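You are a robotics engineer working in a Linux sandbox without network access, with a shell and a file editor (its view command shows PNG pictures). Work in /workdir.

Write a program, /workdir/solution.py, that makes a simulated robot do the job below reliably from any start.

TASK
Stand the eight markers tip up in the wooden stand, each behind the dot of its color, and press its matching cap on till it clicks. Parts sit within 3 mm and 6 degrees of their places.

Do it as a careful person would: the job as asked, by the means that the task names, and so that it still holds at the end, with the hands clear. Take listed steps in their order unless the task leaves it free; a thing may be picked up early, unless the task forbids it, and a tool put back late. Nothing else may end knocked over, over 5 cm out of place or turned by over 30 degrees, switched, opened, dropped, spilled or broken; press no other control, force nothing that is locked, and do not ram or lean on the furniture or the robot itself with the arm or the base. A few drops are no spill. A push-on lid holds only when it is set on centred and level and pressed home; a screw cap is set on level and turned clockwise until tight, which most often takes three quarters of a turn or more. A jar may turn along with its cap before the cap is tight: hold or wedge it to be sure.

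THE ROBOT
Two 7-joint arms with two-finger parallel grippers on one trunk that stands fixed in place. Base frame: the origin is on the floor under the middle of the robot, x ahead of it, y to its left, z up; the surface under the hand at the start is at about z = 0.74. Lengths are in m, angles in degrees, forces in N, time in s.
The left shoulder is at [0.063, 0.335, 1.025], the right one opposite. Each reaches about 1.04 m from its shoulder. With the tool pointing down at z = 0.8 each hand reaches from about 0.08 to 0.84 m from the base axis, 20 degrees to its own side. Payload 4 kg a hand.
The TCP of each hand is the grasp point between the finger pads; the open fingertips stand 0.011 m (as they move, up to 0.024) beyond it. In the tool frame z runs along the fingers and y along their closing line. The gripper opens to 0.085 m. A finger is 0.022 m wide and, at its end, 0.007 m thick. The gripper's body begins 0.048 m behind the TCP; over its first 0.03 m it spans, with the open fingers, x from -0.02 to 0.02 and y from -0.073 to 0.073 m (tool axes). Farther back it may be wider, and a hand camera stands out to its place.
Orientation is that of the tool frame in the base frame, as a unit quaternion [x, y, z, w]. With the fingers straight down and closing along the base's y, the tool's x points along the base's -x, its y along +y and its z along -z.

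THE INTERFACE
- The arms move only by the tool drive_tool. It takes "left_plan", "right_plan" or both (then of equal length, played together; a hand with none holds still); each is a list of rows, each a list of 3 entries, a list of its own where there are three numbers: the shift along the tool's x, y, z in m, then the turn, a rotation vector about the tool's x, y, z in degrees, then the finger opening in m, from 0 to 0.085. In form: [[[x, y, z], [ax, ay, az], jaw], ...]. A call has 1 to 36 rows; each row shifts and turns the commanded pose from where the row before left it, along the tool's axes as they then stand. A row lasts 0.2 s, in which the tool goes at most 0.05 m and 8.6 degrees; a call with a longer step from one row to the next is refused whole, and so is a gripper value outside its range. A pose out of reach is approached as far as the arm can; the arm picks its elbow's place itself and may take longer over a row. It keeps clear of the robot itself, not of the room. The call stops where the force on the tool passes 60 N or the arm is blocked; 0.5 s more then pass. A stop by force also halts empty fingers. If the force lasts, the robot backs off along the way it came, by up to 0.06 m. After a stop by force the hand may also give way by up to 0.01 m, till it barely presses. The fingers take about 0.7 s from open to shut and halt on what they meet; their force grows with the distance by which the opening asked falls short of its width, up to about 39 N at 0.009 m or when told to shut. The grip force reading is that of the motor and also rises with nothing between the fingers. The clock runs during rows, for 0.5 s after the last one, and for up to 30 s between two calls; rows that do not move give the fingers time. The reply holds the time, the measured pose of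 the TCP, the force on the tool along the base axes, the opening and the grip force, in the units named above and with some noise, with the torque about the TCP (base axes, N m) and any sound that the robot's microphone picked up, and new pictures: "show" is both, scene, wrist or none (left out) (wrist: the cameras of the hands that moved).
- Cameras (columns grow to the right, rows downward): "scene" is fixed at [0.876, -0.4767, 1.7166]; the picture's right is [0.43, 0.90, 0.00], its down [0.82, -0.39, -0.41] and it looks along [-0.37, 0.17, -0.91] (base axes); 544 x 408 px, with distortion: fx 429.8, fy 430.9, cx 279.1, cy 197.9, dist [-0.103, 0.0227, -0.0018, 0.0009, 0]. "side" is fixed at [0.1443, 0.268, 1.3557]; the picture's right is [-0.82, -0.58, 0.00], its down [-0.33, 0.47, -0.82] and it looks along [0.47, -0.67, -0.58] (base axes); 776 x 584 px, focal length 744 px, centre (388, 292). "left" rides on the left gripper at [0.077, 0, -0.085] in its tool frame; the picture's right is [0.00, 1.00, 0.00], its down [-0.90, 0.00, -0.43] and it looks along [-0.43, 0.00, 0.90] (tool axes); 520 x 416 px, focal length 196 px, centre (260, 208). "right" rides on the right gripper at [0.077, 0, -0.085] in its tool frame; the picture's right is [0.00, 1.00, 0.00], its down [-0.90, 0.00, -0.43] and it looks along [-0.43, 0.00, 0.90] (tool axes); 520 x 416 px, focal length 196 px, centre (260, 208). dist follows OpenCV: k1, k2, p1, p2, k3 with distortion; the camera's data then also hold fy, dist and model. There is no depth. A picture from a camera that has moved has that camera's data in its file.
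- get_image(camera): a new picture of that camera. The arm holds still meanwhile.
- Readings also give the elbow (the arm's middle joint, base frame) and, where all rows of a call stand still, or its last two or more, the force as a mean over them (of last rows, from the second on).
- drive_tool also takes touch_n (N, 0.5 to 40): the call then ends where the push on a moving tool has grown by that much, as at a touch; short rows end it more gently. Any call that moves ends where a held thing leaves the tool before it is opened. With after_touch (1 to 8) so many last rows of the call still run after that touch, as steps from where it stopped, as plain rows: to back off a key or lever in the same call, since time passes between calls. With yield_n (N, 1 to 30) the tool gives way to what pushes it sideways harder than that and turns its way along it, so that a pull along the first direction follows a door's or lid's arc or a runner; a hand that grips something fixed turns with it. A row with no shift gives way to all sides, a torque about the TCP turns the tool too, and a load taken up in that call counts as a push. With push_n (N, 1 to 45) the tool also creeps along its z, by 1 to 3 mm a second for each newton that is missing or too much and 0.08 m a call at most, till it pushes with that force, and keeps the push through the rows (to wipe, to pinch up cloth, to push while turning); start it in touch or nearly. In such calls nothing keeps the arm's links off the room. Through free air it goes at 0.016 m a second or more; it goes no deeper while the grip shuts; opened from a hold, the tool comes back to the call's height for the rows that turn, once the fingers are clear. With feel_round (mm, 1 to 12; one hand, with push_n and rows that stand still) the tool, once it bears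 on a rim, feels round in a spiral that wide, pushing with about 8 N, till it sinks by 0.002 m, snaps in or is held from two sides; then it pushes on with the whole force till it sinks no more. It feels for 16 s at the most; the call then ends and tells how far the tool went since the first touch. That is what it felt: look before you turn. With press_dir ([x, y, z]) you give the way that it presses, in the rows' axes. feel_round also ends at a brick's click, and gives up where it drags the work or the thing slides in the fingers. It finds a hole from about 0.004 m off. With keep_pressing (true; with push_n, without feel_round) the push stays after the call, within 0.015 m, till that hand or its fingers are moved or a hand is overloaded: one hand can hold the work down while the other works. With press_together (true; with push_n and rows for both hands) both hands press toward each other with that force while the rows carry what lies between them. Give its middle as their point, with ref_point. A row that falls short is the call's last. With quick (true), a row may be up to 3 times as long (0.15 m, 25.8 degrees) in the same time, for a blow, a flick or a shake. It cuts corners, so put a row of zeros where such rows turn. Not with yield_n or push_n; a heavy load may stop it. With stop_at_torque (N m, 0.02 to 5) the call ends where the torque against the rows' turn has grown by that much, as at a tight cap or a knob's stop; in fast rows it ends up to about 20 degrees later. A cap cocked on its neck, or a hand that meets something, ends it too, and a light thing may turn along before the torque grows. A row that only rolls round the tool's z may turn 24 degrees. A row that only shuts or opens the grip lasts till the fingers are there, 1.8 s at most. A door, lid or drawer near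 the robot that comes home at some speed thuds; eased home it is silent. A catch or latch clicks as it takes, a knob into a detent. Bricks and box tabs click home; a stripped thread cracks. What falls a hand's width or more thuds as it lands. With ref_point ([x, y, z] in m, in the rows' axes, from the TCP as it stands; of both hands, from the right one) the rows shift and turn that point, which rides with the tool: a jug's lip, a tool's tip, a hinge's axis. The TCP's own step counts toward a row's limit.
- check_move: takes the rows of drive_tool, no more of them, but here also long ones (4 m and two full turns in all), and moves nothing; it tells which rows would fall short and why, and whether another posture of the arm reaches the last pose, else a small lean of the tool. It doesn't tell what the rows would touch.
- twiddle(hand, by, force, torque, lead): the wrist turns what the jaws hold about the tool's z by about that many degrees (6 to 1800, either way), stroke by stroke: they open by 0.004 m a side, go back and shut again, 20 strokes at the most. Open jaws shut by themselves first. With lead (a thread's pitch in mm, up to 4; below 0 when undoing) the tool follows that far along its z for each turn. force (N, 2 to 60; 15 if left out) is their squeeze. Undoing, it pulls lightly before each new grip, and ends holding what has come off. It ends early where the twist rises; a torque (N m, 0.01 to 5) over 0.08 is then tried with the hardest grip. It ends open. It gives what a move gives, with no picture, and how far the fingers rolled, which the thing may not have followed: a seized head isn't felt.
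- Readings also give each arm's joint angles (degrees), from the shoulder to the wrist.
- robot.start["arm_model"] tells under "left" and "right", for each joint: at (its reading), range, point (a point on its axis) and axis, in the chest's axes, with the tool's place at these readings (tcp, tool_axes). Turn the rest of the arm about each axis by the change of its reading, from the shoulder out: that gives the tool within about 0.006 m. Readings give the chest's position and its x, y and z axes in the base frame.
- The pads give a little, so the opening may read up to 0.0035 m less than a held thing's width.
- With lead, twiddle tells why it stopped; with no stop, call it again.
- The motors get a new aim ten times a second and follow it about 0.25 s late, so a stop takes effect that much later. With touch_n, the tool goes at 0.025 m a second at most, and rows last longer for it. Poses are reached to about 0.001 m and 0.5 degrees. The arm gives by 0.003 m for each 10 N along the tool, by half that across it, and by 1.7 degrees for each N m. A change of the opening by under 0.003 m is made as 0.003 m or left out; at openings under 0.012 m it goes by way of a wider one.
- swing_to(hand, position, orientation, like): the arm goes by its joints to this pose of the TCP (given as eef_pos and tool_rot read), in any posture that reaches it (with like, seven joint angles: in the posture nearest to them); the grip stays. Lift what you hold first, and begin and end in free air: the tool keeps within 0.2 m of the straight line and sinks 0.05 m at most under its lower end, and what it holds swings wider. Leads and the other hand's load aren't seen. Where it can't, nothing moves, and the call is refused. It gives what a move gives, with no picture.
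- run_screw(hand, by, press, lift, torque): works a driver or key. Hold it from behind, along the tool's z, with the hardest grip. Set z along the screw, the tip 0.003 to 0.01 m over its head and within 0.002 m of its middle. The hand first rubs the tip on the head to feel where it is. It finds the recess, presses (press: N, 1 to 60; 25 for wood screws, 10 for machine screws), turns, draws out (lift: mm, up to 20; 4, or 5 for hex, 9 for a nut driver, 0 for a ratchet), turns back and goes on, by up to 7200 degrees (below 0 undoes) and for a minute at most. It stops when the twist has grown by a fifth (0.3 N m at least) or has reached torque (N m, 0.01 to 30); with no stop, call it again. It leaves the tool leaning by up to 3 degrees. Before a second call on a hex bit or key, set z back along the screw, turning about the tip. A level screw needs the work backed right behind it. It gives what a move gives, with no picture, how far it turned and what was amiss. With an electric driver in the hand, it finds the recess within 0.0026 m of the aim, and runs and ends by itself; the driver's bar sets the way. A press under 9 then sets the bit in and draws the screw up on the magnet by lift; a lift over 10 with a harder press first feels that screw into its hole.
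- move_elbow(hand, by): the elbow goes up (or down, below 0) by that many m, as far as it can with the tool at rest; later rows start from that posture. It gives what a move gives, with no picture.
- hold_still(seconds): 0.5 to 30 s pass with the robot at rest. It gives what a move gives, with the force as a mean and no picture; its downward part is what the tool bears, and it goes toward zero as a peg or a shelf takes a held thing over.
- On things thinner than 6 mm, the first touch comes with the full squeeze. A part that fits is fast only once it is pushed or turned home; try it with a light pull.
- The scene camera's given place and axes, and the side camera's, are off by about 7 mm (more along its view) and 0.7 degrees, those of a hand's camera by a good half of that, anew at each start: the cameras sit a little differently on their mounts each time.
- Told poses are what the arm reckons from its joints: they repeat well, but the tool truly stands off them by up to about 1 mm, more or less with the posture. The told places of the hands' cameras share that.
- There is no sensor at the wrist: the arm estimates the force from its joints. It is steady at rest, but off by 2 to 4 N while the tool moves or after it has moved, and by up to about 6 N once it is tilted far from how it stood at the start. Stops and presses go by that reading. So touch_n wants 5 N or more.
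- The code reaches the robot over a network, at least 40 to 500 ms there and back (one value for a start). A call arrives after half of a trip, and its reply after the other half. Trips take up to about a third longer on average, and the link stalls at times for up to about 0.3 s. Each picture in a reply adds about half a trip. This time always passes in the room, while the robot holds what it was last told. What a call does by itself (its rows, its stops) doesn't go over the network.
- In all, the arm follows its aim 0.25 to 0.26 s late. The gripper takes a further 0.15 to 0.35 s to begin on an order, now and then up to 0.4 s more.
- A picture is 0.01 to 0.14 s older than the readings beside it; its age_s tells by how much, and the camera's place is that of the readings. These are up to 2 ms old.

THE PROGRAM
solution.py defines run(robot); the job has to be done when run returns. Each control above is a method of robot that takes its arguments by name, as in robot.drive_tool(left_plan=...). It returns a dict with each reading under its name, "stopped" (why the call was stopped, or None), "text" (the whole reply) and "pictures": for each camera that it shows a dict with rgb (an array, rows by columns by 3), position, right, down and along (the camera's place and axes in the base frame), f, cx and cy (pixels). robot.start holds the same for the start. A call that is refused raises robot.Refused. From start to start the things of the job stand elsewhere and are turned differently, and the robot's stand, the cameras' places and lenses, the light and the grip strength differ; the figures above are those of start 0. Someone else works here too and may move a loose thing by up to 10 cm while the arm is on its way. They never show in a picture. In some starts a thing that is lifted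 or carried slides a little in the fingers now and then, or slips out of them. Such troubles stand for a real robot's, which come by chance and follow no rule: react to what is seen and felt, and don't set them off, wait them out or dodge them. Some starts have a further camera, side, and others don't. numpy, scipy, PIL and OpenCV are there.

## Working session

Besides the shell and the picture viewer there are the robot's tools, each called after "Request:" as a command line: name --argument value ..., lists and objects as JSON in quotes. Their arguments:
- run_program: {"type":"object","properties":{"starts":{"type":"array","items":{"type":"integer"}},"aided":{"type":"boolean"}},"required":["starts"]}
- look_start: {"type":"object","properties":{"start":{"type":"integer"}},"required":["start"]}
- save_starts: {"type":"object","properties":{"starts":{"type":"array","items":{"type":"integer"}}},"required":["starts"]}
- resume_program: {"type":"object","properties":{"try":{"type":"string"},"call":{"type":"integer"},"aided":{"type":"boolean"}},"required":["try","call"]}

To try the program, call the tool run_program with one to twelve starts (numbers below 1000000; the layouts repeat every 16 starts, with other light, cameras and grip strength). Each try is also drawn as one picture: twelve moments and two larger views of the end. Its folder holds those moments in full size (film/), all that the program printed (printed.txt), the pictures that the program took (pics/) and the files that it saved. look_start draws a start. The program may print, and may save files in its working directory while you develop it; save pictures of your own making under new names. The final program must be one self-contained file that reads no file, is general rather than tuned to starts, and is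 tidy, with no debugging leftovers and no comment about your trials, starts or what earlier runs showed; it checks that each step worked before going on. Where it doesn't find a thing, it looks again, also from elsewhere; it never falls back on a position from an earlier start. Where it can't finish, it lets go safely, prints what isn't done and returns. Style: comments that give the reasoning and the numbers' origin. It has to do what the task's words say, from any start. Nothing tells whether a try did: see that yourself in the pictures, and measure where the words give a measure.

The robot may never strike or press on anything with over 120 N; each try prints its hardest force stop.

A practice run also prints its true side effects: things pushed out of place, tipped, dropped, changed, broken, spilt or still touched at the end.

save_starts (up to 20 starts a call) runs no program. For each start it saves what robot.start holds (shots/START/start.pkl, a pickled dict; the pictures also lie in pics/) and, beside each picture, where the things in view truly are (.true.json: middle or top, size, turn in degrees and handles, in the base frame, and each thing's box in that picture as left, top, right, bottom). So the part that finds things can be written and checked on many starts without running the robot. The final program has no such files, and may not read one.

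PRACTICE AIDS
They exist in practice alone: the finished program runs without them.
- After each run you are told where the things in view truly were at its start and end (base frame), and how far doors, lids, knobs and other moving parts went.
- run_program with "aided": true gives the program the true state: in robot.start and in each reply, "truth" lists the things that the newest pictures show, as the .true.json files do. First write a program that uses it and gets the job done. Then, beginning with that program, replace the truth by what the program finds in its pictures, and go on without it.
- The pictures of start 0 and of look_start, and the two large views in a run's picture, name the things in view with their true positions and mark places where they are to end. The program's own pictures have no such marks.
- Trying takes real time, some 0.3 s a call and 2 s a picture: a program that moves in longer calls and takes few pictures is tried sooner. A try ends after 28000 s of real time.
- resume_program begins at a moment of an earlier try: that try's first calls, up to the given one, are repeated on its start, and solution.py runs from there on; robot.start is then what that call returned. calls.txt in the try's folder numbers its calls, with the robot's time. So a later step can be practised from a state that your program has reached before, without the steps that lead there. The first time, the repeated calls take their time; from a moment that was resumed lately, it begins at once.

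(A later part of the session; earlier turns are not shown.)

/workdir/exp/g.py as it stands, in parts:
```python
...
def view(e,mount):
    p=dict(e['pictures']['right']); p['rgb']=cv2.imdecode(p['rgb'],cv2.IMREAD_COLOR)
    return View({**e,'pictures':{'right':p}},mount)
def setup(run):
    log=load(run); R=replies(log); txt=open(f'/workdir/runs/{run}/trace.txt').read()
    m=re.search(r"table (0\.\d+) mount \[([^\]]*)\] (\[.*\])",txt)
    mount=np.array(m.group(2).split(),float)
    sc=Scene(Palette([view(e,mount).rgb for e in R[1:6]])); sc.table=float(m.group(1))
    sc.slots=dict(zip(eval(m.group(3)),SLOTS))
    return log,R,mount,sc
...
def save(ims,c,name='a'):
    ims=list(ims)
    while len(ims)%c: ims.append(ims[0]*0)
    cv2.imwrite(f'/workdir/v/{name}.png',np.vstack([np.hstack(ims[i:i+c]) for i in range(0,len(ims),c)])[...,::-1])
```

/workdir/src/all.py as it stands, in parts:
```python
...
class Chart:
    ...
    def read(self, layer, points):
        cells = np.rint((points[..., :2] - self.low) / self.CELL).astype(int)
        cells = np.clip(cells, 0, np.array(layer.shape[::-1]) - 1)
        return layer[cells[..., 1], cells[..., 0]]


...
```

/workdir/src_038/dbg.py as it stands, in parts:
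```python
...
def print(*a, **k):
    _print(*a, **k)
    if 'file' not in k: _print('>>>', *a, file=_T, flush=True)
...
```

Request:
run_program --starts '[305,306,309,310,311,312,314,318,326,330]'

```text
start 305: the program ran to its end; ended at 1007 s after 570 calls; force stops 0; side effects: none; picture: runs/038_start305/film.png
truly, at the start (base frame, m): marker stand middle [0.594, -0.367, 0.756], turned -92.0 degrees; red marker middle [0.593, -0.108, 0.76], turned -90.0 degrees; orange marker middle [0.593, -0.611, 0.76], turned -90.0 degrees; yellow marker middle [0.593, -0.014, 0.76], turned -90.0 degrees; green marker middle [0.593, -0.155, 0.76], turned -90.0 degrees; blue marker middle [0.593, -0.658, 0.76], turned -90.0 degrees; purple marker middle [0.593, -0.061, 0.76], turned -90.0 degrees; brown marker middle [0.593, -0.705, 0.76], turned -90.0 degrees; black marker middle [0.593, -0.564, 0.76], turned -90.0 degrees; red marker cap middle [0.674, -0.442, 0.759], turned -98.0 degrees; orange marker cap middle [0.717, -0.269, 0.749], turned -144.0 degrees; yellow marker cap middle [0.72, -0.365, 0.759], turned -81.0 degrees; green marker cap middle [0.712, -0.465, 0.759], turned -81.0 degrees; blue marker cap middle [0.726, -0.172, 0.759], turned -72.0 degrees; purple marker cap middle [0.66, -0.513, 0.759], turned -83.0 degrees; brown marker cap middle [0.726, -0.318, 0.759], turned -113.0 degrees
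truly, at the end (base frame, m): marker stand middle [0.594, -0.367, 0.756], turned -91.0 degrees; red marker middle [0.605, -0.241, 0.807], turned -17.0 degrees; orange marker middle [0.604, -0.277, 0.807], turned -18.0 degrees; yellow marker middle [0.603, -0.313, 0.807], turned -19.0 degrees; green marker middle [0.603, -0.349, 0.807], turned -33.0 degrees; blue marker middle [0.601, -0.385, 0.807], turned -38.0 degrees; purple marker middle [0.6, -0.421, 0.807], turned -73.0 degrees; brown marker middle [0.6, -0.458, 0.807], turned -35.0 degrees; black marker middle [0.598, -0.493, 0.807], turned -32.0 degrees; red marker cap middle [0.605, -0.241, 0.86], turned -172.0 degrees; orange marker cap middle [0.604, -0.277, 0.86], turned -105.0 degrees; yellow marker cap middle [0.603, -0.313, 0.86], turned -96.0 degrees; green marker cap middle [0.603, -0.349, 0.86], turned -96.0 degrees; blue marker cap middle [0.601, -0.385, 0.86], turned -74.0 degrees; purple marker cap middle [0.6, -0.421, 0.86], turned -143.0 degrees; brown marker cap middle [0.6, -0.458, 0.86], turned -129.0 degrees
All eight markers stand, with their caps on.
calls [570, 113] real 1128 cpu 34

start 306: the program ran to its end; ended at 1212 s after 733 calls; force stops 0; side effects: none; picture: runs/038_start306/film.png
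truly, at the start (base frame, m): marker stand middle [0.574, -0.372, 0.756], turned -95.0 degrees; red marker middle [0.593, -0.108, 0.76], turned -90.0 degrees; orange marker middle [0.593, -0.611, 0.76], turned -90.0 degrees; yellow marker middle [0.593, -0.014, 0.76], turned -90.0 degrees; green marker middle [0.593, -0.155, 0.76], turned -90.0 degrees; blue marker middle [0.593, -0.658, 0.76], turned -90.0 degrees; purple marker middle [0.593, -0.061, 0.76], turned -90.0 degrees; brown marker middle [0.593, -0.705, 0.76], turned -90.0 degrees; black marker middle [0.593, -0.564, 0.76], turned -90.0 degrees; red marker cap middle [0.676, -0.43, 0.759], turned -93.0 degrees; orange marker cap middle [0.659, -0.231, 0.749], turned -32.0 degrees; yellow marker cap middle [0.655, -0.338, 0.759], turned -98.0 degrees; green marker cap middle [0.671, -0.523, 0.759], turned -84.0 degrees; blue marker cap middle [0.655, -0.187, 0.759], turned -92.0 degrees; purple marker cap middle [0.653, -0.474, 0.749], turned -116.0 degrees; brown marker cap middle [0.651, -0.283, 0.759], turned -91.0 degrees
truly, at the end (base frame, m): marker stand middle [0.575, -0.372, 0.756], turned -95.0 degrees; red marker middle [0.594, -0.247, 0.807], turned -54.0 degrees; orange marker middle [0.59, -0.283, 0.807], turned -61.0 degrees; yellow marker middle [0.587, -0.318, 0.807], turned -49.0 degrees; green marker middle [0.584, -0.355, 0.807], turned -32.0 degrees; blue marker middle [0.581, -0.39, 0.807], turned -64.0 degrees; purple marker middle [0.578, -0.426, 0.807], turned -36.0 degrees; brown marker middle [0.574, -0.463, 0.807], turned -34.0 degrees; black marker middle [0.571, -0.498, 0.807], turned -33.0 degrees; red marker cap middle [0.594, -0.247, 0.86], turned -106.0 degrees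; orange marker cap middle [0.59, -0.283, 0.86], turned 23.0 degrees; yellow marker cap middle [0.587, -0.318, 0.86], turned -82.0 degrees; green marker cap middle [0.584, -0.355, 0.86], turned -83.0 degrees; blue marker cap middle [0.581, -0.39, 0.86], turned -107.0 degrees; purple marker cap middle [0.578, -0.426, 0.86], turned -90.0 degrees; brown marker cap middle [0.574, -0.463, 0.86], turned 164.0 degrees
orange cap: the orange cap slipped out
purple cap: the purple cap slipped out
All eight markers stand, with their caps on.
calls [733, 144] real 1364 cpu 47

start 309: the program ran to its end; ended at 932 s after 573 calls; force stops 0; side effects: none; picture: runs/038_start309/film.png
truly, at the start (base frame, m): marker stand middle [0.617, -0.377, 0.756], turned -92.0 degrees; red marker middle [0.693, -0.108, 0.76], turned -90.0 degrees; orange marker middle [0.693, -0.611, 0.76], turned -90.0 degrees; yellow marker middle [0.693, -0.014, 0.76], turned -90.0 degrees; green marker middle [0.693, -0.155, 0.76], turned -90.0 degrees; blue marker middle [0.693, -0.658, 0.76], turned -90.0 degrees; purple marker middle [0.693, -0.061, 0.76], turned -90.0 degrees; brown marker middle [0.693, -0.705, 0.76], turned -90.0 degrees; black marker middle [0.693, -0.564, 0.76], turned -90.0 degrees; red marker cap middle [0.72, -0.311, 0.759], turned -64.0 degrees; orange marker cap middle [0.702, -0.219, 0.759], turned -108.0 degrees; yellow marker cap middle [0.741, -0.432, 0.759], turned -84.0 degrees; green marker cap middle [0.778, -0.561, 0.759], turned -91.0 degrees; blue marker cap middle [0.756, -0.224, 0.759], turned -101.0 degrees; purple marker cap middle [0.763, -0.493, 0.749], turned -137.0 degrees; brown marker cap middle [0.719, -0.378, 0.759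], turned -126.0 degrees
truly, at the end (base frame, m): marker stand middle [0.618, -0.376, 0.756], turned -92.0 degrees; red marker middle [0.631, -0.251, 0.807], turned -49.0 degrees; orange marker middle [0.629, -0.287, 0.807], turned -18.0 degrees; yellow marker middle [0.628, -0.323, 0.807], turned -34.0 degrees; green marker middle [0.627, -0.358, 0.807], turned -85.0 degrees; blue marker middle [0.625, -0.394, 0.807], turned -37.0 degrees; purple marker middle [0.623, -0.431, 0.807], turned -86.0 degrees; brown marker middle [0.622, -0.467, 0.807], turned -62.0 degrees; black marker middle [0.62, -0.503, 0.807], turned -35.0 degrees; red marker cap middle [0.631, -0.251, 0.86], turned -78.0 degrees; orange marker cap middle [0.629, -0.287, 0.86], turned -123.0 degrees; yellow marker cap middle [0.628, -0.323, 0.86], turned -83.0 degrees; green marker cap middle [0.627, -0.358, 0.86], turned -151.0 degrees; blue marker cap middle [0.625, -0.394, 0.86], turned -103.0 degrees; purple marker cap middle [0.623, -0.431, 0.86], turned -75.0 degrees; brown marker cap middle [0.622, -0.467, 0.86], turned -126.0 degrees
purple marker: it is not as it was
All eight markers stand, with their caps on.
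calls [573, 113] real 1074 cpu 32

start 310: the program ran to its end; ended at 1019 s after 625 calls; force stops 0; side effects: none; picture: runs/038_start310/film.png
truly, at the start (base frame, m): marker stand middle [0.576, -0.339, 0.756], turned -90.0 degrees; red marker middle [0.593, -0.108, 0.76], turned -90.0 degrees; orange marker middle [0.593, -0.611, 0.76], turned -90.0 degrees; yellow marker middle [0.593, -0.014, 0.76], turned -90.0 degrees; green marker middle [0.593, -0.155, 0.76], turned -90.0 degrees; blue marker middle [0.593, -0.658, 0.76], turned -90.0 degrees; purple marker middle [0.593, -0.061, 0.76], turned -90.0 degrees; brown marker middle [0.593, -0.705, 0.76], turned -90.0 degrees; black marker middle [0.593, -0.564, 0.76], turned -90.0 degrees; red marker cap middle [0.684, -0.434, 0.749], turned -45.0 degrees; orange marker cap middle [0.662, -0.247, 0.759], turned -101.0 degrees; yellow marker cap middle [0.711, -0.383, 0.759], turned -110.0 degrees; green marker cap middle [0.611, -0.521, 0.749], turned 174.0 degrees; blue marker cap middle [0.682, -0.158, 0.759], turned -116.0 degrees; purple marker cap middle [0.664, -0.509, 0.759], turned -121.0 degrees; brown marker cap middle [0.705, -0.34, 0.759], turned -118.0 degrees
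truly, at the end (base frame, m): marker stand middle [0.576, -0.339, 0.756], turned -90.0 degrees; red marker middle [0.583, -0.213, 0.807], turned -20.0 degrees; orange marker middle [0.584, -0.248, 0.807], turned -18.0 degrees; yellow marker middle [0.584, -0.284, 0.807], turned -18.0 degrees; green marker middle [0.584, -0.321, 0.807], turned -18.0 degrees; blue marker middle [0.584, -0.356, 0.807], turned -33.0 degrees; purple marker middle [0.585, -0.393, 0.807], turned -64.0 degrees; brown marker middle [0.585, -0.429, 0.807], turned -34.0 degrees; black marker middle [0.585, -0.465, 0.807], turned -37.0 degrees; red marker cap middle [0.583, -0.213, 0.86], turned -58.0 degrees; orange marker cap middle [0.584, -0.248, 0.86], turned -102.0 degrees; yellow marker cap middle [0.584, -0.284, 0.86], turned -109.0 degrees; green marker cap middle [0.584, -0.321, 0.86], turned -47.0 degrees; blue marker cap middle [0.584, -0.356, 0.86], turned -131.0 degrees; purple marker cap middle [0.585, -0.393, 0.86], turned -136.0 degrees; brown marker cap middle [0.585, -0.429, 0.86], turned -133.0 degrees
All eight markers stand, with their caps on.
calls [625, 119] real 1182 cpu 40

start 311: the program ran to its end; ended at 1154 s after 665 calls; force stops 0; side effects: none; picture: runs/038_start311/film.png
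truly, at the start (base frame, m): marker stand middle [0.555, -0.338, 0.756], turned -93.0 degrees; red marker middle [0.593, -0.108, 0.76], turned -90.0 degrees; orange marker middle [0.593, -0.611, 0.76], turned -90.0 degrees; yellow marker middle [0.593, -0.014, 0.76], turned -90.0 degrees; green marker middle [0.593, -0.155, 0.76], turned -90.0 degrees; blue marker middle [0.593, -0.658, 0.76], turned -90.0 degrees; purple marker middle [0.593, -0.061, 0.76], turned -90.0 degrees; brown marker middle [0.593, -0.705, 0.76], turned -90.0 degrees; black marker middle [0.593, -0.564, 0.76], turned -90.0 degrees; red marker cap middle [0.694, -0.424, 0.759], turned -95.0 degrees; orange marker cap middle [0.726, -0.248, 0.749], turned 80.0 degrees; yellow marker cap middle [0.63, -0.244, 0.749], turned 3.0 degrees; green marker cap middle [0.639, -0.434, 0.759], turned -105.0 degrees; blue marker cap middle [0.721, -0.165, 0.759], turned -84.0 degrees; purple marker cap middle [0.636, -0.503, 0.759], turned -83.0 degrees; brown marker cap middle [0.712, -0.343, 0.759], turned -96.0 degrees
truly, at the end (base frame, m): marker stand middle [0.555, -0.338, 0.756], turned -93.0 degrees; red marker middle [0.569, -0.213, 0.807], turned -47.0 degrees; orange marker middle [0.567, -0.249, 0.807], turned -51.0 degrees; yellow marker middle [0.566, -0.285, 0.807], turned -19.0 degrees; green marker middle [0.564, -0.32, 0.807], turned -46.0 degrees; blue marker middle [0.563, -0.357, 0.807], turned -40.0 degrees; purple marker middle [0.561, -0.393, 0.807], turned -41.0 degrees; brown marker middle [0.559, -0.429, 0.807], turned -31.0 degrees; black marker middle [0.558, -0.465, 0.807], turned -29.0 degrees; red marker cap middle [0.569, -0.213, 0.86], turned -96.0 degrees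; orange marker cap middle [0.567, -0.249, 0.86], turned -89.0 degrees; yellow marker cap middle [0.566, -0.285, 0.86], turned -105.0 degrees; green marker cap middle [0.564, -0.32, 0.86], turned -105.0 degrees; blue marker cap middle [0.563, -0.357, 0.86], turned -83.0 degrees; purple marker cap middle [0.561, -0.393, 0.86], turned -99.0 degrees; brown marker cap middle [0.559, -0.429, 0.86], turned -110.0 degrees
purple marker: the purple marker slipped out
All eight markers stand, with their caps on.
calls [665, 129] real 1296 cpu 42

start 312: the program ran to its end; ended at 1177 s after 654 calls; force stops 0; side effects: none; picture: runs/038_start312/film.png
truly, at the start (base frame, m): marker stand middle [0.531, -0.352, 0.756], turned 85.0 degrees; red marker middle [0.593, -0.108, 0.76], turned -90.0 degrees; orange marker middle [0.593, -0.611, 0.76], turned -90.0 degrees; yellow marker middle [0.593, -0.014, 0.76], turned -90.0 degrees; green marker middle [0.593, -0.155, 0.76], turned -90.0 degrees; blue marker middle [0.593, -0.658, 0.76], turned -90.0 degrees; purple marker middle [0.593, -0.061, 0.76], turned -90.0 degrees; brown marker middle [0.593, -0.705, 0.76], turned -90.0 degrees; black marker middle [0.593, -0.564, 0.76], turned -90.0 degrees; red marker cap middle [0.608, -0.484, 0.759], turned -66.0 degrees; orange marker cap middle [0.614, -0.361, 0.749], turned -80.0 degrees; yellow marker cap middle [0.702, -0.345, 0.749], turned 94.0 degrees; green marker cap middle [0.683, -0.54, 0.759], turned -68.0 degrees; blue marker cap middle [0.741, -0.194, 0.759], turned -63.0 degrees; purple marker cap middle [0.688, -0.469, 0.749], turned -77.0 degrees; brown marker cap middle [0.638, -0.281, 0.759], turned -60.0 degrees
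truly, at the end (base frame, m): marker stand middle [0.531, -0.352, 0.756], turned 85.0 degrees; red marker middle [0.513, -0.478, 0.807], turned -35.0 degrees; orange marker middle [0.516, -0.442, 0.807], turned -68.0 degrees; yellow marker middle [0.519, -0.405, 0.807], turned -63.0 degrees; green marker middle [0.522, -0.37, 0.807], turned -35.0 degrees; blue marker middle [0.524, -0.334, 0.807], turned -18.0 degrees; purple marker middle [0.528, -0.298, 0.807], turned -18.0 degrees; brown marker middle [0.53, -0.263, 0.807], turned -17.0 degrees; black marker middle [0.533, -0.226, 0.807], turned -17.0 degrees; red marker cap middle [0.513, -0.478, 0.86], turned -80.0 degrees; orange marker cap middle [0.516, -0.442, 0.86], turned -57.0 degrees; yellow marker cap middle [0.519, -0.405, 0.86], turned -104.0 degrees; green marker cap middle [0.522, -0.37, 0.86], turned -83.0 degrees; blue marker cap middle [0.524, -0.334, 0.86], turned -33.0 degrees; purple marker cap middle [0.528, -0.298, 0.86], turned -119.0 degrees; brown marker cap middle [0.53, -0.263, 0.86], turned -75.0 degrees
All eight markers stand, with their caps on.
calls [654, 125] real 1322 cpu 41

start 314: the program ran to its end; ended at 1271 s after 747 calls; force stops 0; side effects: none; picture: runs/038_start314/film.png
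truly, at the start (base frame, m): marker stand middle [0.519, -0.375, 0.756], turned -75.0 degrees; red marker middle [0.593, -0.108, 0.76], turned -90.0 degrees; orange marker middle [0.593, -0.611, 0.76], turned -90.0 degrees; yellow marker middle [0.593, -0.014, 0.76], turned -90.0 degrees; green marker middle [0.593, -0.155, 0.76], turned -90.0 degrees; blue marker middle [0.593, -0.658, 0.76], turned -90.0 degrees; purple marker middle [0.593, -0.061, 0.76], turned -90.0 degrees; brown marker middle [0.593, -0.705, 0.76], turned -90.0 degrees; black marker middle [0.593, -0.564, 0.76], turned -90.0 degrees; red marker cap middle [0.622, -0.329, 0.759], turned -91.0 degrees; orange marker cap middle [0.727, -0.217, 0.759], turned -89.0 degrees; yellow marker cap middle [0.72, -0.393, 0.749], turned 172.0 degrees; green marker cap middle [0.64, -0.423, 0.759], turned -119.0 degrees; blue marker cap middle [0.7, -0.169, 0.749], turned 143.0 degrees; purple marker cap middle [0.714, -0.447, 0.759], turned -110.0 degrees; brown marker cap middle [0.697, -0.282, 0.759], turned -105.0 degrees
truly, at the end (base frame, m): marker stand middle [0.52, -0.375, 0.756], turned -75.0 degrees; red marker middle [0.495, -0.251, 0.807], turned -36.0 degrees; orange marker middle [0.504, -0.285, 0.807], turned -39.0 degrees; yellow marker middle [0.514, -0.32, 0.807], turned -19.0 degrees; green marker middle [0.523, -0.355, 0.807], turned -25.0 degrees; blue marker middle [0.531, -0.391, 0.807], turned -34.0 degrees; purple marker middle [0.541, -0.425, 0.807], turned -33.0 degrees; brown marker middle [0.55, -0.46, 0.807], turned -33.0 degrees; black marker middle [0.559, -0.495, 0.807], turned -63.0 degrees; red marker cap middle [0.495, -0.251, 0.86], turned -91.0 degrees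; orange marker cap middle [0.504, -0.285, 0.86], turned -89.0 degrees; yellow marker cap middle [0.514, -0.32, 0.86], turned -69.0 degrees; green marker cap middle [0.523, -0.355, 0.86], turned -134.0 degrees; blue marker cap middle [0.531, -0.391, 0.86], turned 20.0 degrees; purple marker cap middle [0.541, -0.425, 0.86], turned -124.0 degrees; brown marker cap middle [0.55, -0.46, 0.86], turned -120.0 degrees
yellow cap: the yellow cap slipped out
black cap: it does not go in
black cap: it does not go in
All eight markers stand, with their caps on.
calls [747, 149] real 1460 cpu 52

start 318: the program ran to its end; ended at 1193 s after 652 calls; force stops 0; side effects: none; picture: runs/038_start318/film.png
truly, at the start (base frame, m): marker stand middle [0.56, -0.377, 0.756], turned 94.0 degrees; red marker middle [0.593, -0.108, 0.76], turned -90.0 degrees; orange marker middle [0.593, -0.611, 0.76], turned -90.0 degrees; yellow marker middle [0.593, -0.014, 0.76], turned -90.0 degrees; green marker middle [0.593, -0.155, 0.76], turned -90.0 degrees; blue marker middle [0.593, -0.658, 0.76], turned -90.0 degrees; purple marker middle [0.593, -0.061, 0.76], turned -90.0 degrees; brown marker middle [0.593, -0.705, 0.76], turned -90.0 degrees; black marker middle [0.593, -0.564, 0.76], turned -90.0 degrees; red marker cap middle [0.629, -0.453, 0.759], turned -98.0 degrees; orange marker cap middle [0.663, -0.226, 0.759], turned -126.0 degrees; yellow marker cap middle [0.673, -0.346, 0.759], turned -72.0 degrees; green marker cap middle [0.69, -0.584, 0.749], turned 171.0 degrees; blue marker cap middle [0.681, -0.159, 0.749], turned -7.0 degrees; purple marker cap middle [0.7, -0.434, 0.759], turned -110.0 degrees; brown marker cap middle [0.675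, -0.299, 0.759], turned -118.0 degrees
truly, at the end (base frame, m): marker stand middle [0.561, -0.377, 0.756], turned 94.0 degrees; red marker middle [0.562, -0.504, 0.807], turned -30.0 degrees; orange marker middle [0.559, -0.468, 0.807], turned -34.0 degrees; yellow marker middle [0.556, -0.432, 0.807], turned -64.0 degrees; green marker middle [0.554, -0.396, 0.807], turned -34.0 degrees; blue marker middle [0.551, -0.36, 0.807], turned -32.0 degrees; purple marker middle [0.549, -0.324, 0.807], turned -25.0 degrees; brown marker middle [0.546, -0.289, 0.807], turned -16.0 degrees; black marker middle [0.543, -0.252, 0.807], turned -47.0 degrees; red marker cap middle [0.562, -0.504, 0.86], turned 167.0 degrees; orange marker cap middle [0.559, -0.468, 0.86], turned -133.0 degrees; yellow marker cap middle [0.556, -0.432, 0.86], turned -88.0 degrees; green marker cap middle [0.554, -0.396, 0.86], turned -74.0 degrees; blue marker cap middle [0.551, -0.36, 0.86], turned -76.0 degrees; purple marker cap middle [0.549, -0.324, 0.86], turned -126.0 degrees; brown marker cap middle [0.546, -0.289, 0.86], turned -107.0 degrees
purple marker: the arm fell short
purple marker: the arm fell short
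purple marker: it is not as it was
All eight markers stand, with their caps on.
calls [652, 125] real 1336 cpu 42

start 326: the program ran to its end; ended at 1299 s after 633 calls; force stops 0; side effects: none; picture: runs/038_start326/film.png
truly, at the start (base frame, m): marker stand middle [0.576, -0.339, 0.756], turned -90.0 degrees; red marker middle [0.593, -0.108, 0.76], turned -90.0 degrees; orange marker middle [0.593, -0.611, 0.76], turned -90.0 degrees; yellow marker middle [0.593, -0.014, 0.76], turned -90.0 degrees; green marker middle [0.593, -0.155, 0.76], turned -90.0 degrees; blue marker middle [0.593, -0.658, 0.76], turned -90.0 degrees; purple marker middle [0.593, -0.061, 0.76], turned -90.0 degrees; brown marker middle [0.593, -0.705, 0.76], turned -90.0 degrees; black marker middle [0.593, -0.564, 0.76], turned -90.0 degrees; red marker cap middle [0.684, -0.434, 0.749], turned -45.0 degrees; orange marker cap middle [0.662, -0.247, 0.759], turned -101.0 degrees; yellow marker cap middle [0.711, -0.383, 0.759], turned -110.0 degrees; green marker cap middle [0.611, -0.521, 0.749], turned 174.0 degrees; blue marker cap middle [0.682, -0.158, 0.759], turned -116.0 degrees; purple marker cap middle [0.664, -0.509, 0.759], turned -121.0 degrees; brown marker cap middle [0.705, -0.34, 0.759], turned -118.0 degrees
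truly, at the end (base frame, m): marker stand middle [0.577, -0.339, 0.756], turned -90.0 degrees; red marker middle [0.584, -0.214, 0.807], turned -70.0 degrees; orange marker middle [0.584, -0.249, 0.807], turned -19.0 degrees; yellow marker middle [0.585, -0.285, 0.807], turned -27.0 degrees; green marker middle [0.585, -0.321, 0.807], turned -20.0 degrees; blue marker middle [0.585, -0.358, 0.807], turned -42.0 degrees; purple marker middle [0.586, -0.394, 0.807], turned -76.0 degrees; brown marker middle [0.585, -0.429, 0.807], turned -62.0 degrees; black marker middle [0.586, -0.465, 0.807], turned -42.0 degrees; red marker cap middle [0.584, -0.214, 0.86], turned -48.0 degrees; orange marker cap middle [0.584, -0.249, 0.86], turned -101.0 degrees; yellow marker cap middle [0.585, -0.285, 0.86], turned -126.0 degrees; green marker cap middle [0.585, -0.321, 0.86], turned -59.0 degrees; blue marker cap middle [0.585, -0.358, 0.86], turned -131.0 degrees; purple marker cap middle [0.586, -0.394, 0.86], turned -136.0 degrees; brown marker cap middle [0.585, -0.429, 0.86], turned -117.0 degrees
All eight markers stand, with their caps on.
calls [633, 120] real 1406 cpu 38

start 330: the program ran to its end; ended at 1144 s after 681 calls; force stops 0; side effects: none; picture: runs/038_start330/film.png
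truly, at the start (base frame, m): marker stand middle [0.519, -0.375, 0.756], turned -75.0 degrees; red marker middle [0.593, -0.108, 0.76], turned -90.0 degrees; orange marker middle [0.593, -0.611, 0.76], turned -90.0 degrees; yellow marker middle [0.593, -0.014, 0.76], turned -90.0 degrees; green marker middle [0.593, -0.155, 0.76], turned -90.0 degrees; blue marker middle [0.593, -0.658, 0.76], turned -90.0 degrees; purple marker middle [0.593, -0.061, 0.76], turned -90.0 degrees; brown marker middle [0.593, -0.705, 0.76], turned -90.0 degrees; black marker middle [0.593, -0.564, 0.76], turned -90.0 degrees; red marker cap middle [0.622, -0.329, 0.759], turned -91.0 degrees; orange marker cap middle [0.727, -0.217, 0.759], turned -89.0 degrees; yellow marker cap middle [0.72, -0.393, 0.749], turned 172.0 degrees; green marker cap middle [0.64, -0.423, 0.759], turned -119.0 degrees; blue marker cap middle [0.7, -0.169, 0.749], turned 143.0 degrees; purple marker cap middle [0.714, -0.447, 0.759], turned -110.0 degrees; brown marker cap middle [0.697, -0.282, 0.759], turned -105.0 degrees
truly, at the end (base frame, m): marker stand middle [0.576, -0.377, 0.756], turned -77.0 degrees; red marker middle [0.555, -0.253, 0.807], turned -47.0 degrees; orange marker middle [0.564, -0.288, 0.807], turned -20.0 degrees; yellow marker middle [0.571, -0.323, 0.807], turned -20.0 degrees; green marker middle [0.579, -0.358, 0.807], turned -32.0 degrees; blue marker middle [0.587, -0.393, 0.807], turned -62.0 degrees; purple marker middle [0.596, -0.429, 0.807], turned -66.0 degrees; brown marker middle [0.603, -0.463, 0.807], turned -34.0 degrees; black marker middle [0.612, -0.498, 0.807], turned -34.0 degrees; red marker cap middle [0.555, -0.253, 0.86], turned 149.0 degrees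; orange marker cap middle [0.564, -0.288, 0.86], turned -89.0 degrees; yellow marker cap middle [0.571, -0.323, 0.86], turned -78.0 degrees; green marker cap middle [0.579, -0.358, 0.86], turned -127.0 degrees; blue marker cap middle [0.587, -0.393, 0.86], turned -48.0 degrees; purple marker cap middle [0.596, -0.429, 0.86], turned -119.0 degrees; brown marker cap middle [0.603, -0.463, 0.86], turned -104.0 degrees
All eight markers stand, with their caps on.
calls [681, 134] real 1286 cpu 45
```

```bash
cd /workdir; grep -E "black cap|cap,black|lower_to|>>>|^put_down|end_bright" runs/038_start314/trace.txt | tail -62 | cut -c1-175; echo; grep -B7 -A2 "fell short" runs/038_start318/trace.txt | cut -c1-170; echo; grep find_stand runs/038_start330/trace.txt | head -4 | cut -c1-140;  grep -m3 -E "#[0-9]+ t" runs/038_start330/trace.txt | cut -c1-140
```

```text
   lower_to P([ 713.9 -448.   783. ] [90.  0.  0.]) -> -0.0004 
   lower_to P([ 541.2 -424.9  882.3] [75.  -0.4  0. ]) -> 0.0028 
   end_brightness -> 2.0679631 
   end_brightness -> 1.9588858 
   lower_to P([ 697.4 -283.4  783. ] [90.  0.  0.]) -> 0.0002 
   lower_to P([ 550.2 -459.6  882.8] [75. -1.  0.]) -> 0.0024 
take #620 [cap,black]
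   end_brightness -> 3.0429509 
   find -> <black cap [ 632.8 -374.9  765. ] [0. 0. 1.] q0.83>  [View125][cap,black]
   end_brightness -> 3.2158191 
   find -> <black cap [ 632.2 -375.9  765. ] [0. 0. 1.] q0.93>  [View126][cap,black]
   lower_to P([ 632.2 -375.9  789. ] [75.  0.  0.]) -> -0.0002 
set_in_place #629 [cap,black]
   grip View127 <black cap [-0.5  0.  23.8] [-0.  0. -1.] q0.93> -> <black cap [ 0.  -0.2 24.1] [ 0.001  0.    -1.   ] q0.62> 
   grip View128 <black cap [ 0.  -0.2 24.1] [ 0.001  0.    -1.   ] q0.62> -> <black cap [ 0.2 -0.3 25.4] [ 0.058  0.    -0.998] q0.80> 
   lower_to P([ 559.8 -492.8  884.1] [75.  -3.3  0. ]) -> 0.0072 
   grip View129 <black cap [ 0.2 -0.3 25.4] [ 0.058  0.    -0.998] q0.80> -> <black cap [ 0.1 -0.5 25.5] [ 0.066  0.    -0.998] q0.81> 
   lower_to P([ 560.1 -491.2  884.1] [75.  -3.8  0. ]) -> 0.0077 
   grip View130 <black cap [ 0.1 -0.5 25.5] [ 0.066  0.    -0.998] q0.81> -> <black cap [ 0.5 -0.5 25.6] [ 0.072  0.    -0.997] q0.92> 
   lower_to P([ 559.2 -493.8  884.2] [75.  -4.1  0. ]) -> 0.0076 
   grip View131 <black cap [ 0.5 -0.5 25.6] [ 0.072  0.    -0.997] q0.92> -> <black cap [ 0.6 -0.5 25.4] [ 0.073 -0.    -0.997] q0.80> 
   lower_to P([ 558.3 -491.8  884. ] [75.  -4.2  0. ]) -> 0.0076 
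   grip View132 <black cap [ 0.6 -0.5 25.4] [ 0.073 -0.    -0.997] q0.80> -> <black cap [ 0.1 -0.3 25.2] [ 0.081  0.    -0.997] q0.80> 
   lower_to P([ 561.1 -492.6  883.8] [75.  -4.6  0. ]) -> 0.0079 
   grip View133 <black cap [ 0.1 -0.3 25.2] [ 0.081  0.    -0.997] q0.80> -> <black cap [ 0.4 -0.4 25.1] [ 0.077  0.    -0.997] q0.91> 
put_down #660
   grip View134 <black cap [ 0.4 -0.4 25.1] [ 0.077  0.    -0.997] q0.91> -> <black cap [ 0.7 -0.3 25. ] [ 0.074  0.    -0.997] q0.94> 
   lower_to P([ 359.7 -617.5  783. ] [90.  -4.2  0. ]) -> 0.0066 
>>> black cap: it does not go in
take #668 [cap,black]
   end_brightness -> 2.2825649 
   find -> <black cap [ 360.3 -620.8  764.7] [ 0.002 -0.002  1.   ] q0.92>  [View135][cap,black]
   lower_to P([ 360.3 -620.8  788.7] [90.  0.  0.]) -> -0.0003 
set_in_place #675 [cap,black]
   grip View136 <black cap [-0.1  0.  23.9] [-0.004 -0.    -1.   ] q0.92> -> <black cap [-0.   0.  25.3] [ 0.056  0.    -0.998] q0.95> 
   grip View137 <black cap [-0.   0.  25.3] [ 0.056  0.    -0.998] q0.95> -> <black cap [-0.  -0.3 25.4] [ 0.068  0.    -0.998] q0.86> 
   lower_to P([ 559.9 -492.8  884. ] [75.  -3.9  0. ]) -> 0.0073 
   grip View138 <black cap [-0.  -0.3 25.4] [ 0.068  0.    -0.998] q0.86> -> <black cap [-0.3 -0.3 25. ] [ 0.068  0.    -0.998] q0.86> 
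   lower_to P([ 560.1 -491.4  883.6] [75.  -3.9  0. ]) -> 0.0075 
   grip View139 <black cap [-0.3 -0.3 25. ] [ 0.068  0.    -0.998] q0.86> -> <black cap [ 0.3 -0.4 25.3] [ 0.066 -0.    -0.998] q0.83> 
   lower_to P([ 559.3 -494.   884. ] [75.  -3.8  0. ]) -> 0.0072 
   grip View140 <black cap [ 0.3 -0.4 25.3] [ 0.066 -0.    -0.998] q0.83> -> <black cap [ 0.1 -0.4 25. ] [ 0.069 -0.    -0.998] q0.82> 
   lower_to P([ 558.3 -492.2  883.7] [75.  -3.9  0. ]) -> 0.0075 
   grip View141 <black cap [ 0.1 -0.4 25. ] [ 0.069 -0.    -0.998] q0.82> -> <black cap [ 0.2 -0.3 25.1] [ 0.075 -0.    -0.997] q0.81> 
   lower_to P([ 561.2 -492.8  883.6] [75.  -4.3  0. ]) -> 0.0078 
   grip View142 <black cap [ 0.2 -0.3 25.1] [ 0.075 -0.    -0.997] q0.81> -> <black cap [ 0.3 -0.3 24.9] [ 0.072 -0.    -0.997] q0.86> 
put_down #707
   grip View143 <black cap [ 0.3 -0.3 24.9] [ 0.072 -0.    -0.997] q0.86> -> <black cap [ 0.5 -0.2 24.9] [ 0.071 -0.    -0.997] q0.95> 
   lower_to P([ 319.8 -657.7  782.9] [90.  -4.1  0. ]) -> 0.0065 
>>> black cap: it does not go in
take #717 [cap,black]
   end_brightness -> 2.8300905 
   find -> <black cap [ 318.1 -659.5  764.6] [-0.003  0.002  1.   ] q0.94>  [View144][cap,black]
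   lower_to P([ 318.1 -659.5  788.6] [45.  0.  0.]) -> -0.0002 
set_in_place #726 [cap,black]
   grip View145 <black cap [ 0.5 -0.  23.5] [-0.001  0.    -1.   ] q0.94> -> <black cap [ 0.7 -0.2 24.8] [ 0.053 -0.    -0.999] q0.96> 
   grip View146 <black cap [ 0.7 -0.2 24.8] [ 0.053 -0.    -0.999] q0.96> -> <black cap [ 0.9 -0.4 25. ] [ 0.06   0.    -0.998] q0.90> 
   lower_to P([ 559.8 -492.3  883.6] [75.  -3.5  0. ]) -> 0.0066 
   is_seated [cap,black] [View147] -> True <black cap [ 559.6 -494.5  856.9] [-0.004  0.009  1.   ] q0.96>
   is_seated [cap,black] [View148,View149] -> True <black cap [ 559.2 -495.1  859.5] [0.004 0.005 1.   ] q0.98>
>>> All eight markers stand, with their caps on.
>>> calls [747, 149] real 1460 cpu 52

   find -> <purple marker [594.  -61.7 760.9] [ 1.    -0.001  0.016] q0.93>  [View37][marker,purple]
      #183 t371.2 [0.5904, -0.0613, 0.7789] F [0.1, 0.7, 2.8] w 0.0325 
   lower_to P([591.  -61.7 778.3] [180.   0.   0.]) -> 0.0006 
put_down #185
   choose -> [[ 0.42   -0.44    0.7398],270,180] 
      #187 t381.2 [0.4204, -0.4433, 0.8281] F [-5.9, 3.5, 17.2] w 0.0156 
      #188 t383.1 [0.4205, -0.4439, 0.8282] F [-6.1, 3.4, 33.1] w 0.0156 
>>> purple marker: the arm fell short
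recover #188
      #189 t384.1 [0.4207, -0.4438, 0.8282] F [-6.2, 2.9, 32.9] w 0.0156 
put_down #189
   choose -> [[ 0.42   -0.38    0.7398],270,180] 
      #191 t386.8 [0.4194, -0.3804, 0.8137] F [-3.1, 6.4, 14.3] w 0.0152 
>>> purple marker: the arm fell short
recover #192
put_down #193

   find_stand -> <wood stand [ 519.5 -375.7  773.4] [0.968 0.252 0.   ] q0.99>  [View1,View2,View3,View4]
   find_stand -> <wood stand [ 575.3 -378.9  774.6] [0.974 0.224 0.   ] q0.94>  [View12,View13,View14,View15]
   find_stand -> <wood stand [ 575.5 -377.6  772.3] [0.974 0.226 0.   ] q0.99>  [View23]
   find_stand -> <wood stand [ 575.5 -377.7  772.7] [0.974 0.228 0.   ] q0.99>  [View24]
      #50 t118.2 [0.7217, -0.3931, 0.7662] F [1.3, 0.1, -0.3] w 0.0319 
      #59 t137.5 [0.4203, -0.4207, 0.7664] F [-0.8, 0.2, 5.3] w 0.0185 
      #72 t161.9 [0.4223, -0.4058, 0.7669] F [0.8, 0.1, 1.1] w 0.0319 
```

```bash
cd /workdir; grep -A22 "^put_down #193" runs/038_start318/trace.txt | cut -c1-200; cat > exp/a4.py <<'E'
exec(open('/workdir/exp/g.py').read())
log,R,mount,sc=setup('038_start318')
for i in range(181,200):
    n,kw,e=log[i]
    if n!='check_move': print(i+1,len(kw['right_plan']),e['time_s'],e['right_eef_pos'],e['right_gripper_width'],e['right_contact_force'],e['right_moment'],np.round(e['right_joint angles']),(e['stopped'] or '')[:40])
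save([np.clip(view(R[n],mount).rgb*sc.palette.gain,0,255).astype(np.uint8)[:380,60:460] for n in (37,38,39)],3)
E
python3 exp/a4.py
```

```text
put_down #193
   choose -> [[ 0.42   -0.32    0.7398],270,180] 
   go P([ 420.  -323.1  820.9] [270.    0.5   0. ]) -> None J[9, 28, 10, 121, -7, 32, 96] t392.6
   grip View38 <purple marker [ 3.3 -0.  18.1] [ 1.   -0.   -0.01] q0.93> -> KEPT 
   find_stand -> <wood stand [ 560.7 -378.1  771.9] [-0.997 -0.074  0.   ] q0.99>  [View38]
      #197 t395.3 [0.4203, -0.3222, 0.7831] F [-2.6, 3.4, 6.2] w 0.0152 
      #198 t396.2 [0.4203, -0.3223, 0.781] F [-1.8, 4.2, 8.3] w 0.0152 
      #200 t399.2 [0.4197, -0.3224, 0.7645] F [-0.4, 3.0, 6.3] w 0.0152 
   lower_to P([ 420.  -323.1  764.9] [270.    0.5   0. ]) -> -0.0004 
take #202 [marker,purple]
   choose -> G(90,0,-3) 
   go P([ 419.6 -322.3  818.9] [90.1  0.   0. ]) -> None J[41, 39, 58, 122, -48, 46, -41] t410.3
   find_stand -> <wood stand [ 560.1 -378.1  772.3] [-0.997 -0.074  0.   ] q0.99>  [View39]
   find -> <purple marker [ 417.6 -351.3  747.8] [-0.018  1.     0.   ] q0.86>  [View39][marker,purple]
>>> purple marker: it is not as it was
recover #205
survey_until #206 <function Job.recover.<locals>.<lambda> at 0x7fe823c62c00>
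   go P([ 636.   -16.3 1000. ] [90.  0.  0.]) 0.0400 -> None J[40, 59, 58, 28, -49, 104, -106] t417.8
   go P([ 660. -145. 1000.] [90.  0.  0.]) 0.0400 -> None J[35, 55, 61, 42, -46, 100, -88] t421.2
   go P([ 660. -330. 1000.] [90.  0.  0.]) 0.0400 -> None J[22, 51, 62, 52, -44, 96, -67] t425.0
   go P([ 660. -515. 1000.] [90.  0.  0.]) 0.0400 -> None J[0, 54, 60, 42, -46, 99, -54] t428.7
   go P([ 636.  -645.2 1000. ] [90.  0.  0.]) 0.0400 -> None J[-17, 58, 56, 29, -47, 103, -48] t432.1
   find_stand -> <wood stand [ 560.6 -378.   771.6] [-0.997 -0.073  0.   ] q0.99>  [View40,View41,View42,View43]
182 1 368.4 [0.5918, -0.0618, 0.8079] 0.0325 [-1.4, 0.6, 2.9] [-0.05, -0.34, 0.04] [ 38.  53.  24.  71. -22.  60. -12.] 
183 10 371.2 [0.5904, -0.0613, 0.7789] 0.0325 [0.1, 0.7, 2.8] [-0.03, -0.12, 0.04] [ 38.  55.  23.  72. -22.  57. -12.] 
184 1 372.7 [0.5906, -0.0619, 0.7789] 0.016 [0.4, 2.3, 3.4] [-0.25, 0.02, 0.05] [ 38.  55.  23.  73. -23.  56. -12.] 
185 4 374.2 [0.5905, -0.0618, 0.8089] 0.016 [-1.9, 1.7, -1.9] [-0.18, -0.14, -0.1] [ 38.  52.  23.  72. -22.  59. -12.] 
187 26 381.2 [0.4204, -0.4433, 0.8281] 0.0156 [-5.9, 3.5, 17.2] [-0.33, -0.47, -0.03] [-10.  28.  10. 117.  -6.  35. 112.] 
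188 5 383.1 [0.4205, -0.4439, 0.8282] 0.0156 [-6.1, 3.4, 33.1] [-0.6, 0.14, -0.1] [-10.  28.   9. 118.  -6.  34. 113.] 
189 1 384.1 [0.4207, -0.4438, 0.8282] 0.0156 [-6.2, 2.9, 32.9] [-0.56, 0.1, -0.14] [-10.  28.   9. 118.  -6.  34. 113.] 
191 6 386.8 [0.4194, -0.3804, 0.8137] 0.0152 [-3.1, 6.4, 14.3] [-0.77, -0.21, -0.05] [ -3.  29.   8. 121.  -7.  31. 105.] 
192 5 388.6 [0.4194, -0.3852, 0.8157] 0.0152 [-1.8, 3.0, 2.3] [-0.42, -0.32, 0.02] [ -4.  28.   7. 120.  -7.  31. 106.] 
193 2 389.7 [0.4199, -0.3852, 0.8274] 0.0152 [0.3, 0.8, -0.9] [-0.08, -0.08, -0.01] [ -3.  27.   8. 120.  -6.  34. 106.] 
195 6 392.6 [0.4196, -0.3227, 0.8199] 0.0152 [-1.2, 1.9, 2.1] [-0.2, -0.29, 0.06] [  9.  28.  10. 121.  -7.  32.  96.] 
196 1 393.6 [0.4195, -0.3229, 0.8202] 0.0152 [-1.2, 2.0, 2.1] [-0.21, -0.3, 0.04] [  9.  28.  10. 121.  -7.  32.  96.] 
197 4 395.3 [0.4203, -0.3222, 0.7831] 0.0152 [-2.6, 3.4, 6.2] [-0.48, -0.23, -0.1] [  8.  33.   8. 123.  -8.  25.  96.] 
198 1 396.2 [0.4203, -0.3223, 0.781] 0.0152 [-1.8, 4.2, 8.3] [-0.46, -0.17, -0.04] [  7.  33.   8. 123.  -8.  25.  97.] 
199 1 397.1 [0.4202, -0.3246, 0.7798] 0.0152 [-1.9, 3.3, 5.4] [-0.62, -0.29, 0.02] [  6.  33.   6. 123.  -9.  24.  98.] 
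200 7 399.2 [0.4197, -0.3224, 0.7645] 0.0152 [-0.4, 3.0, 6.3] [-0.38, -0.12, 0.05] [  6.  36.   6. 123.  -9.  22.  98.] 
```

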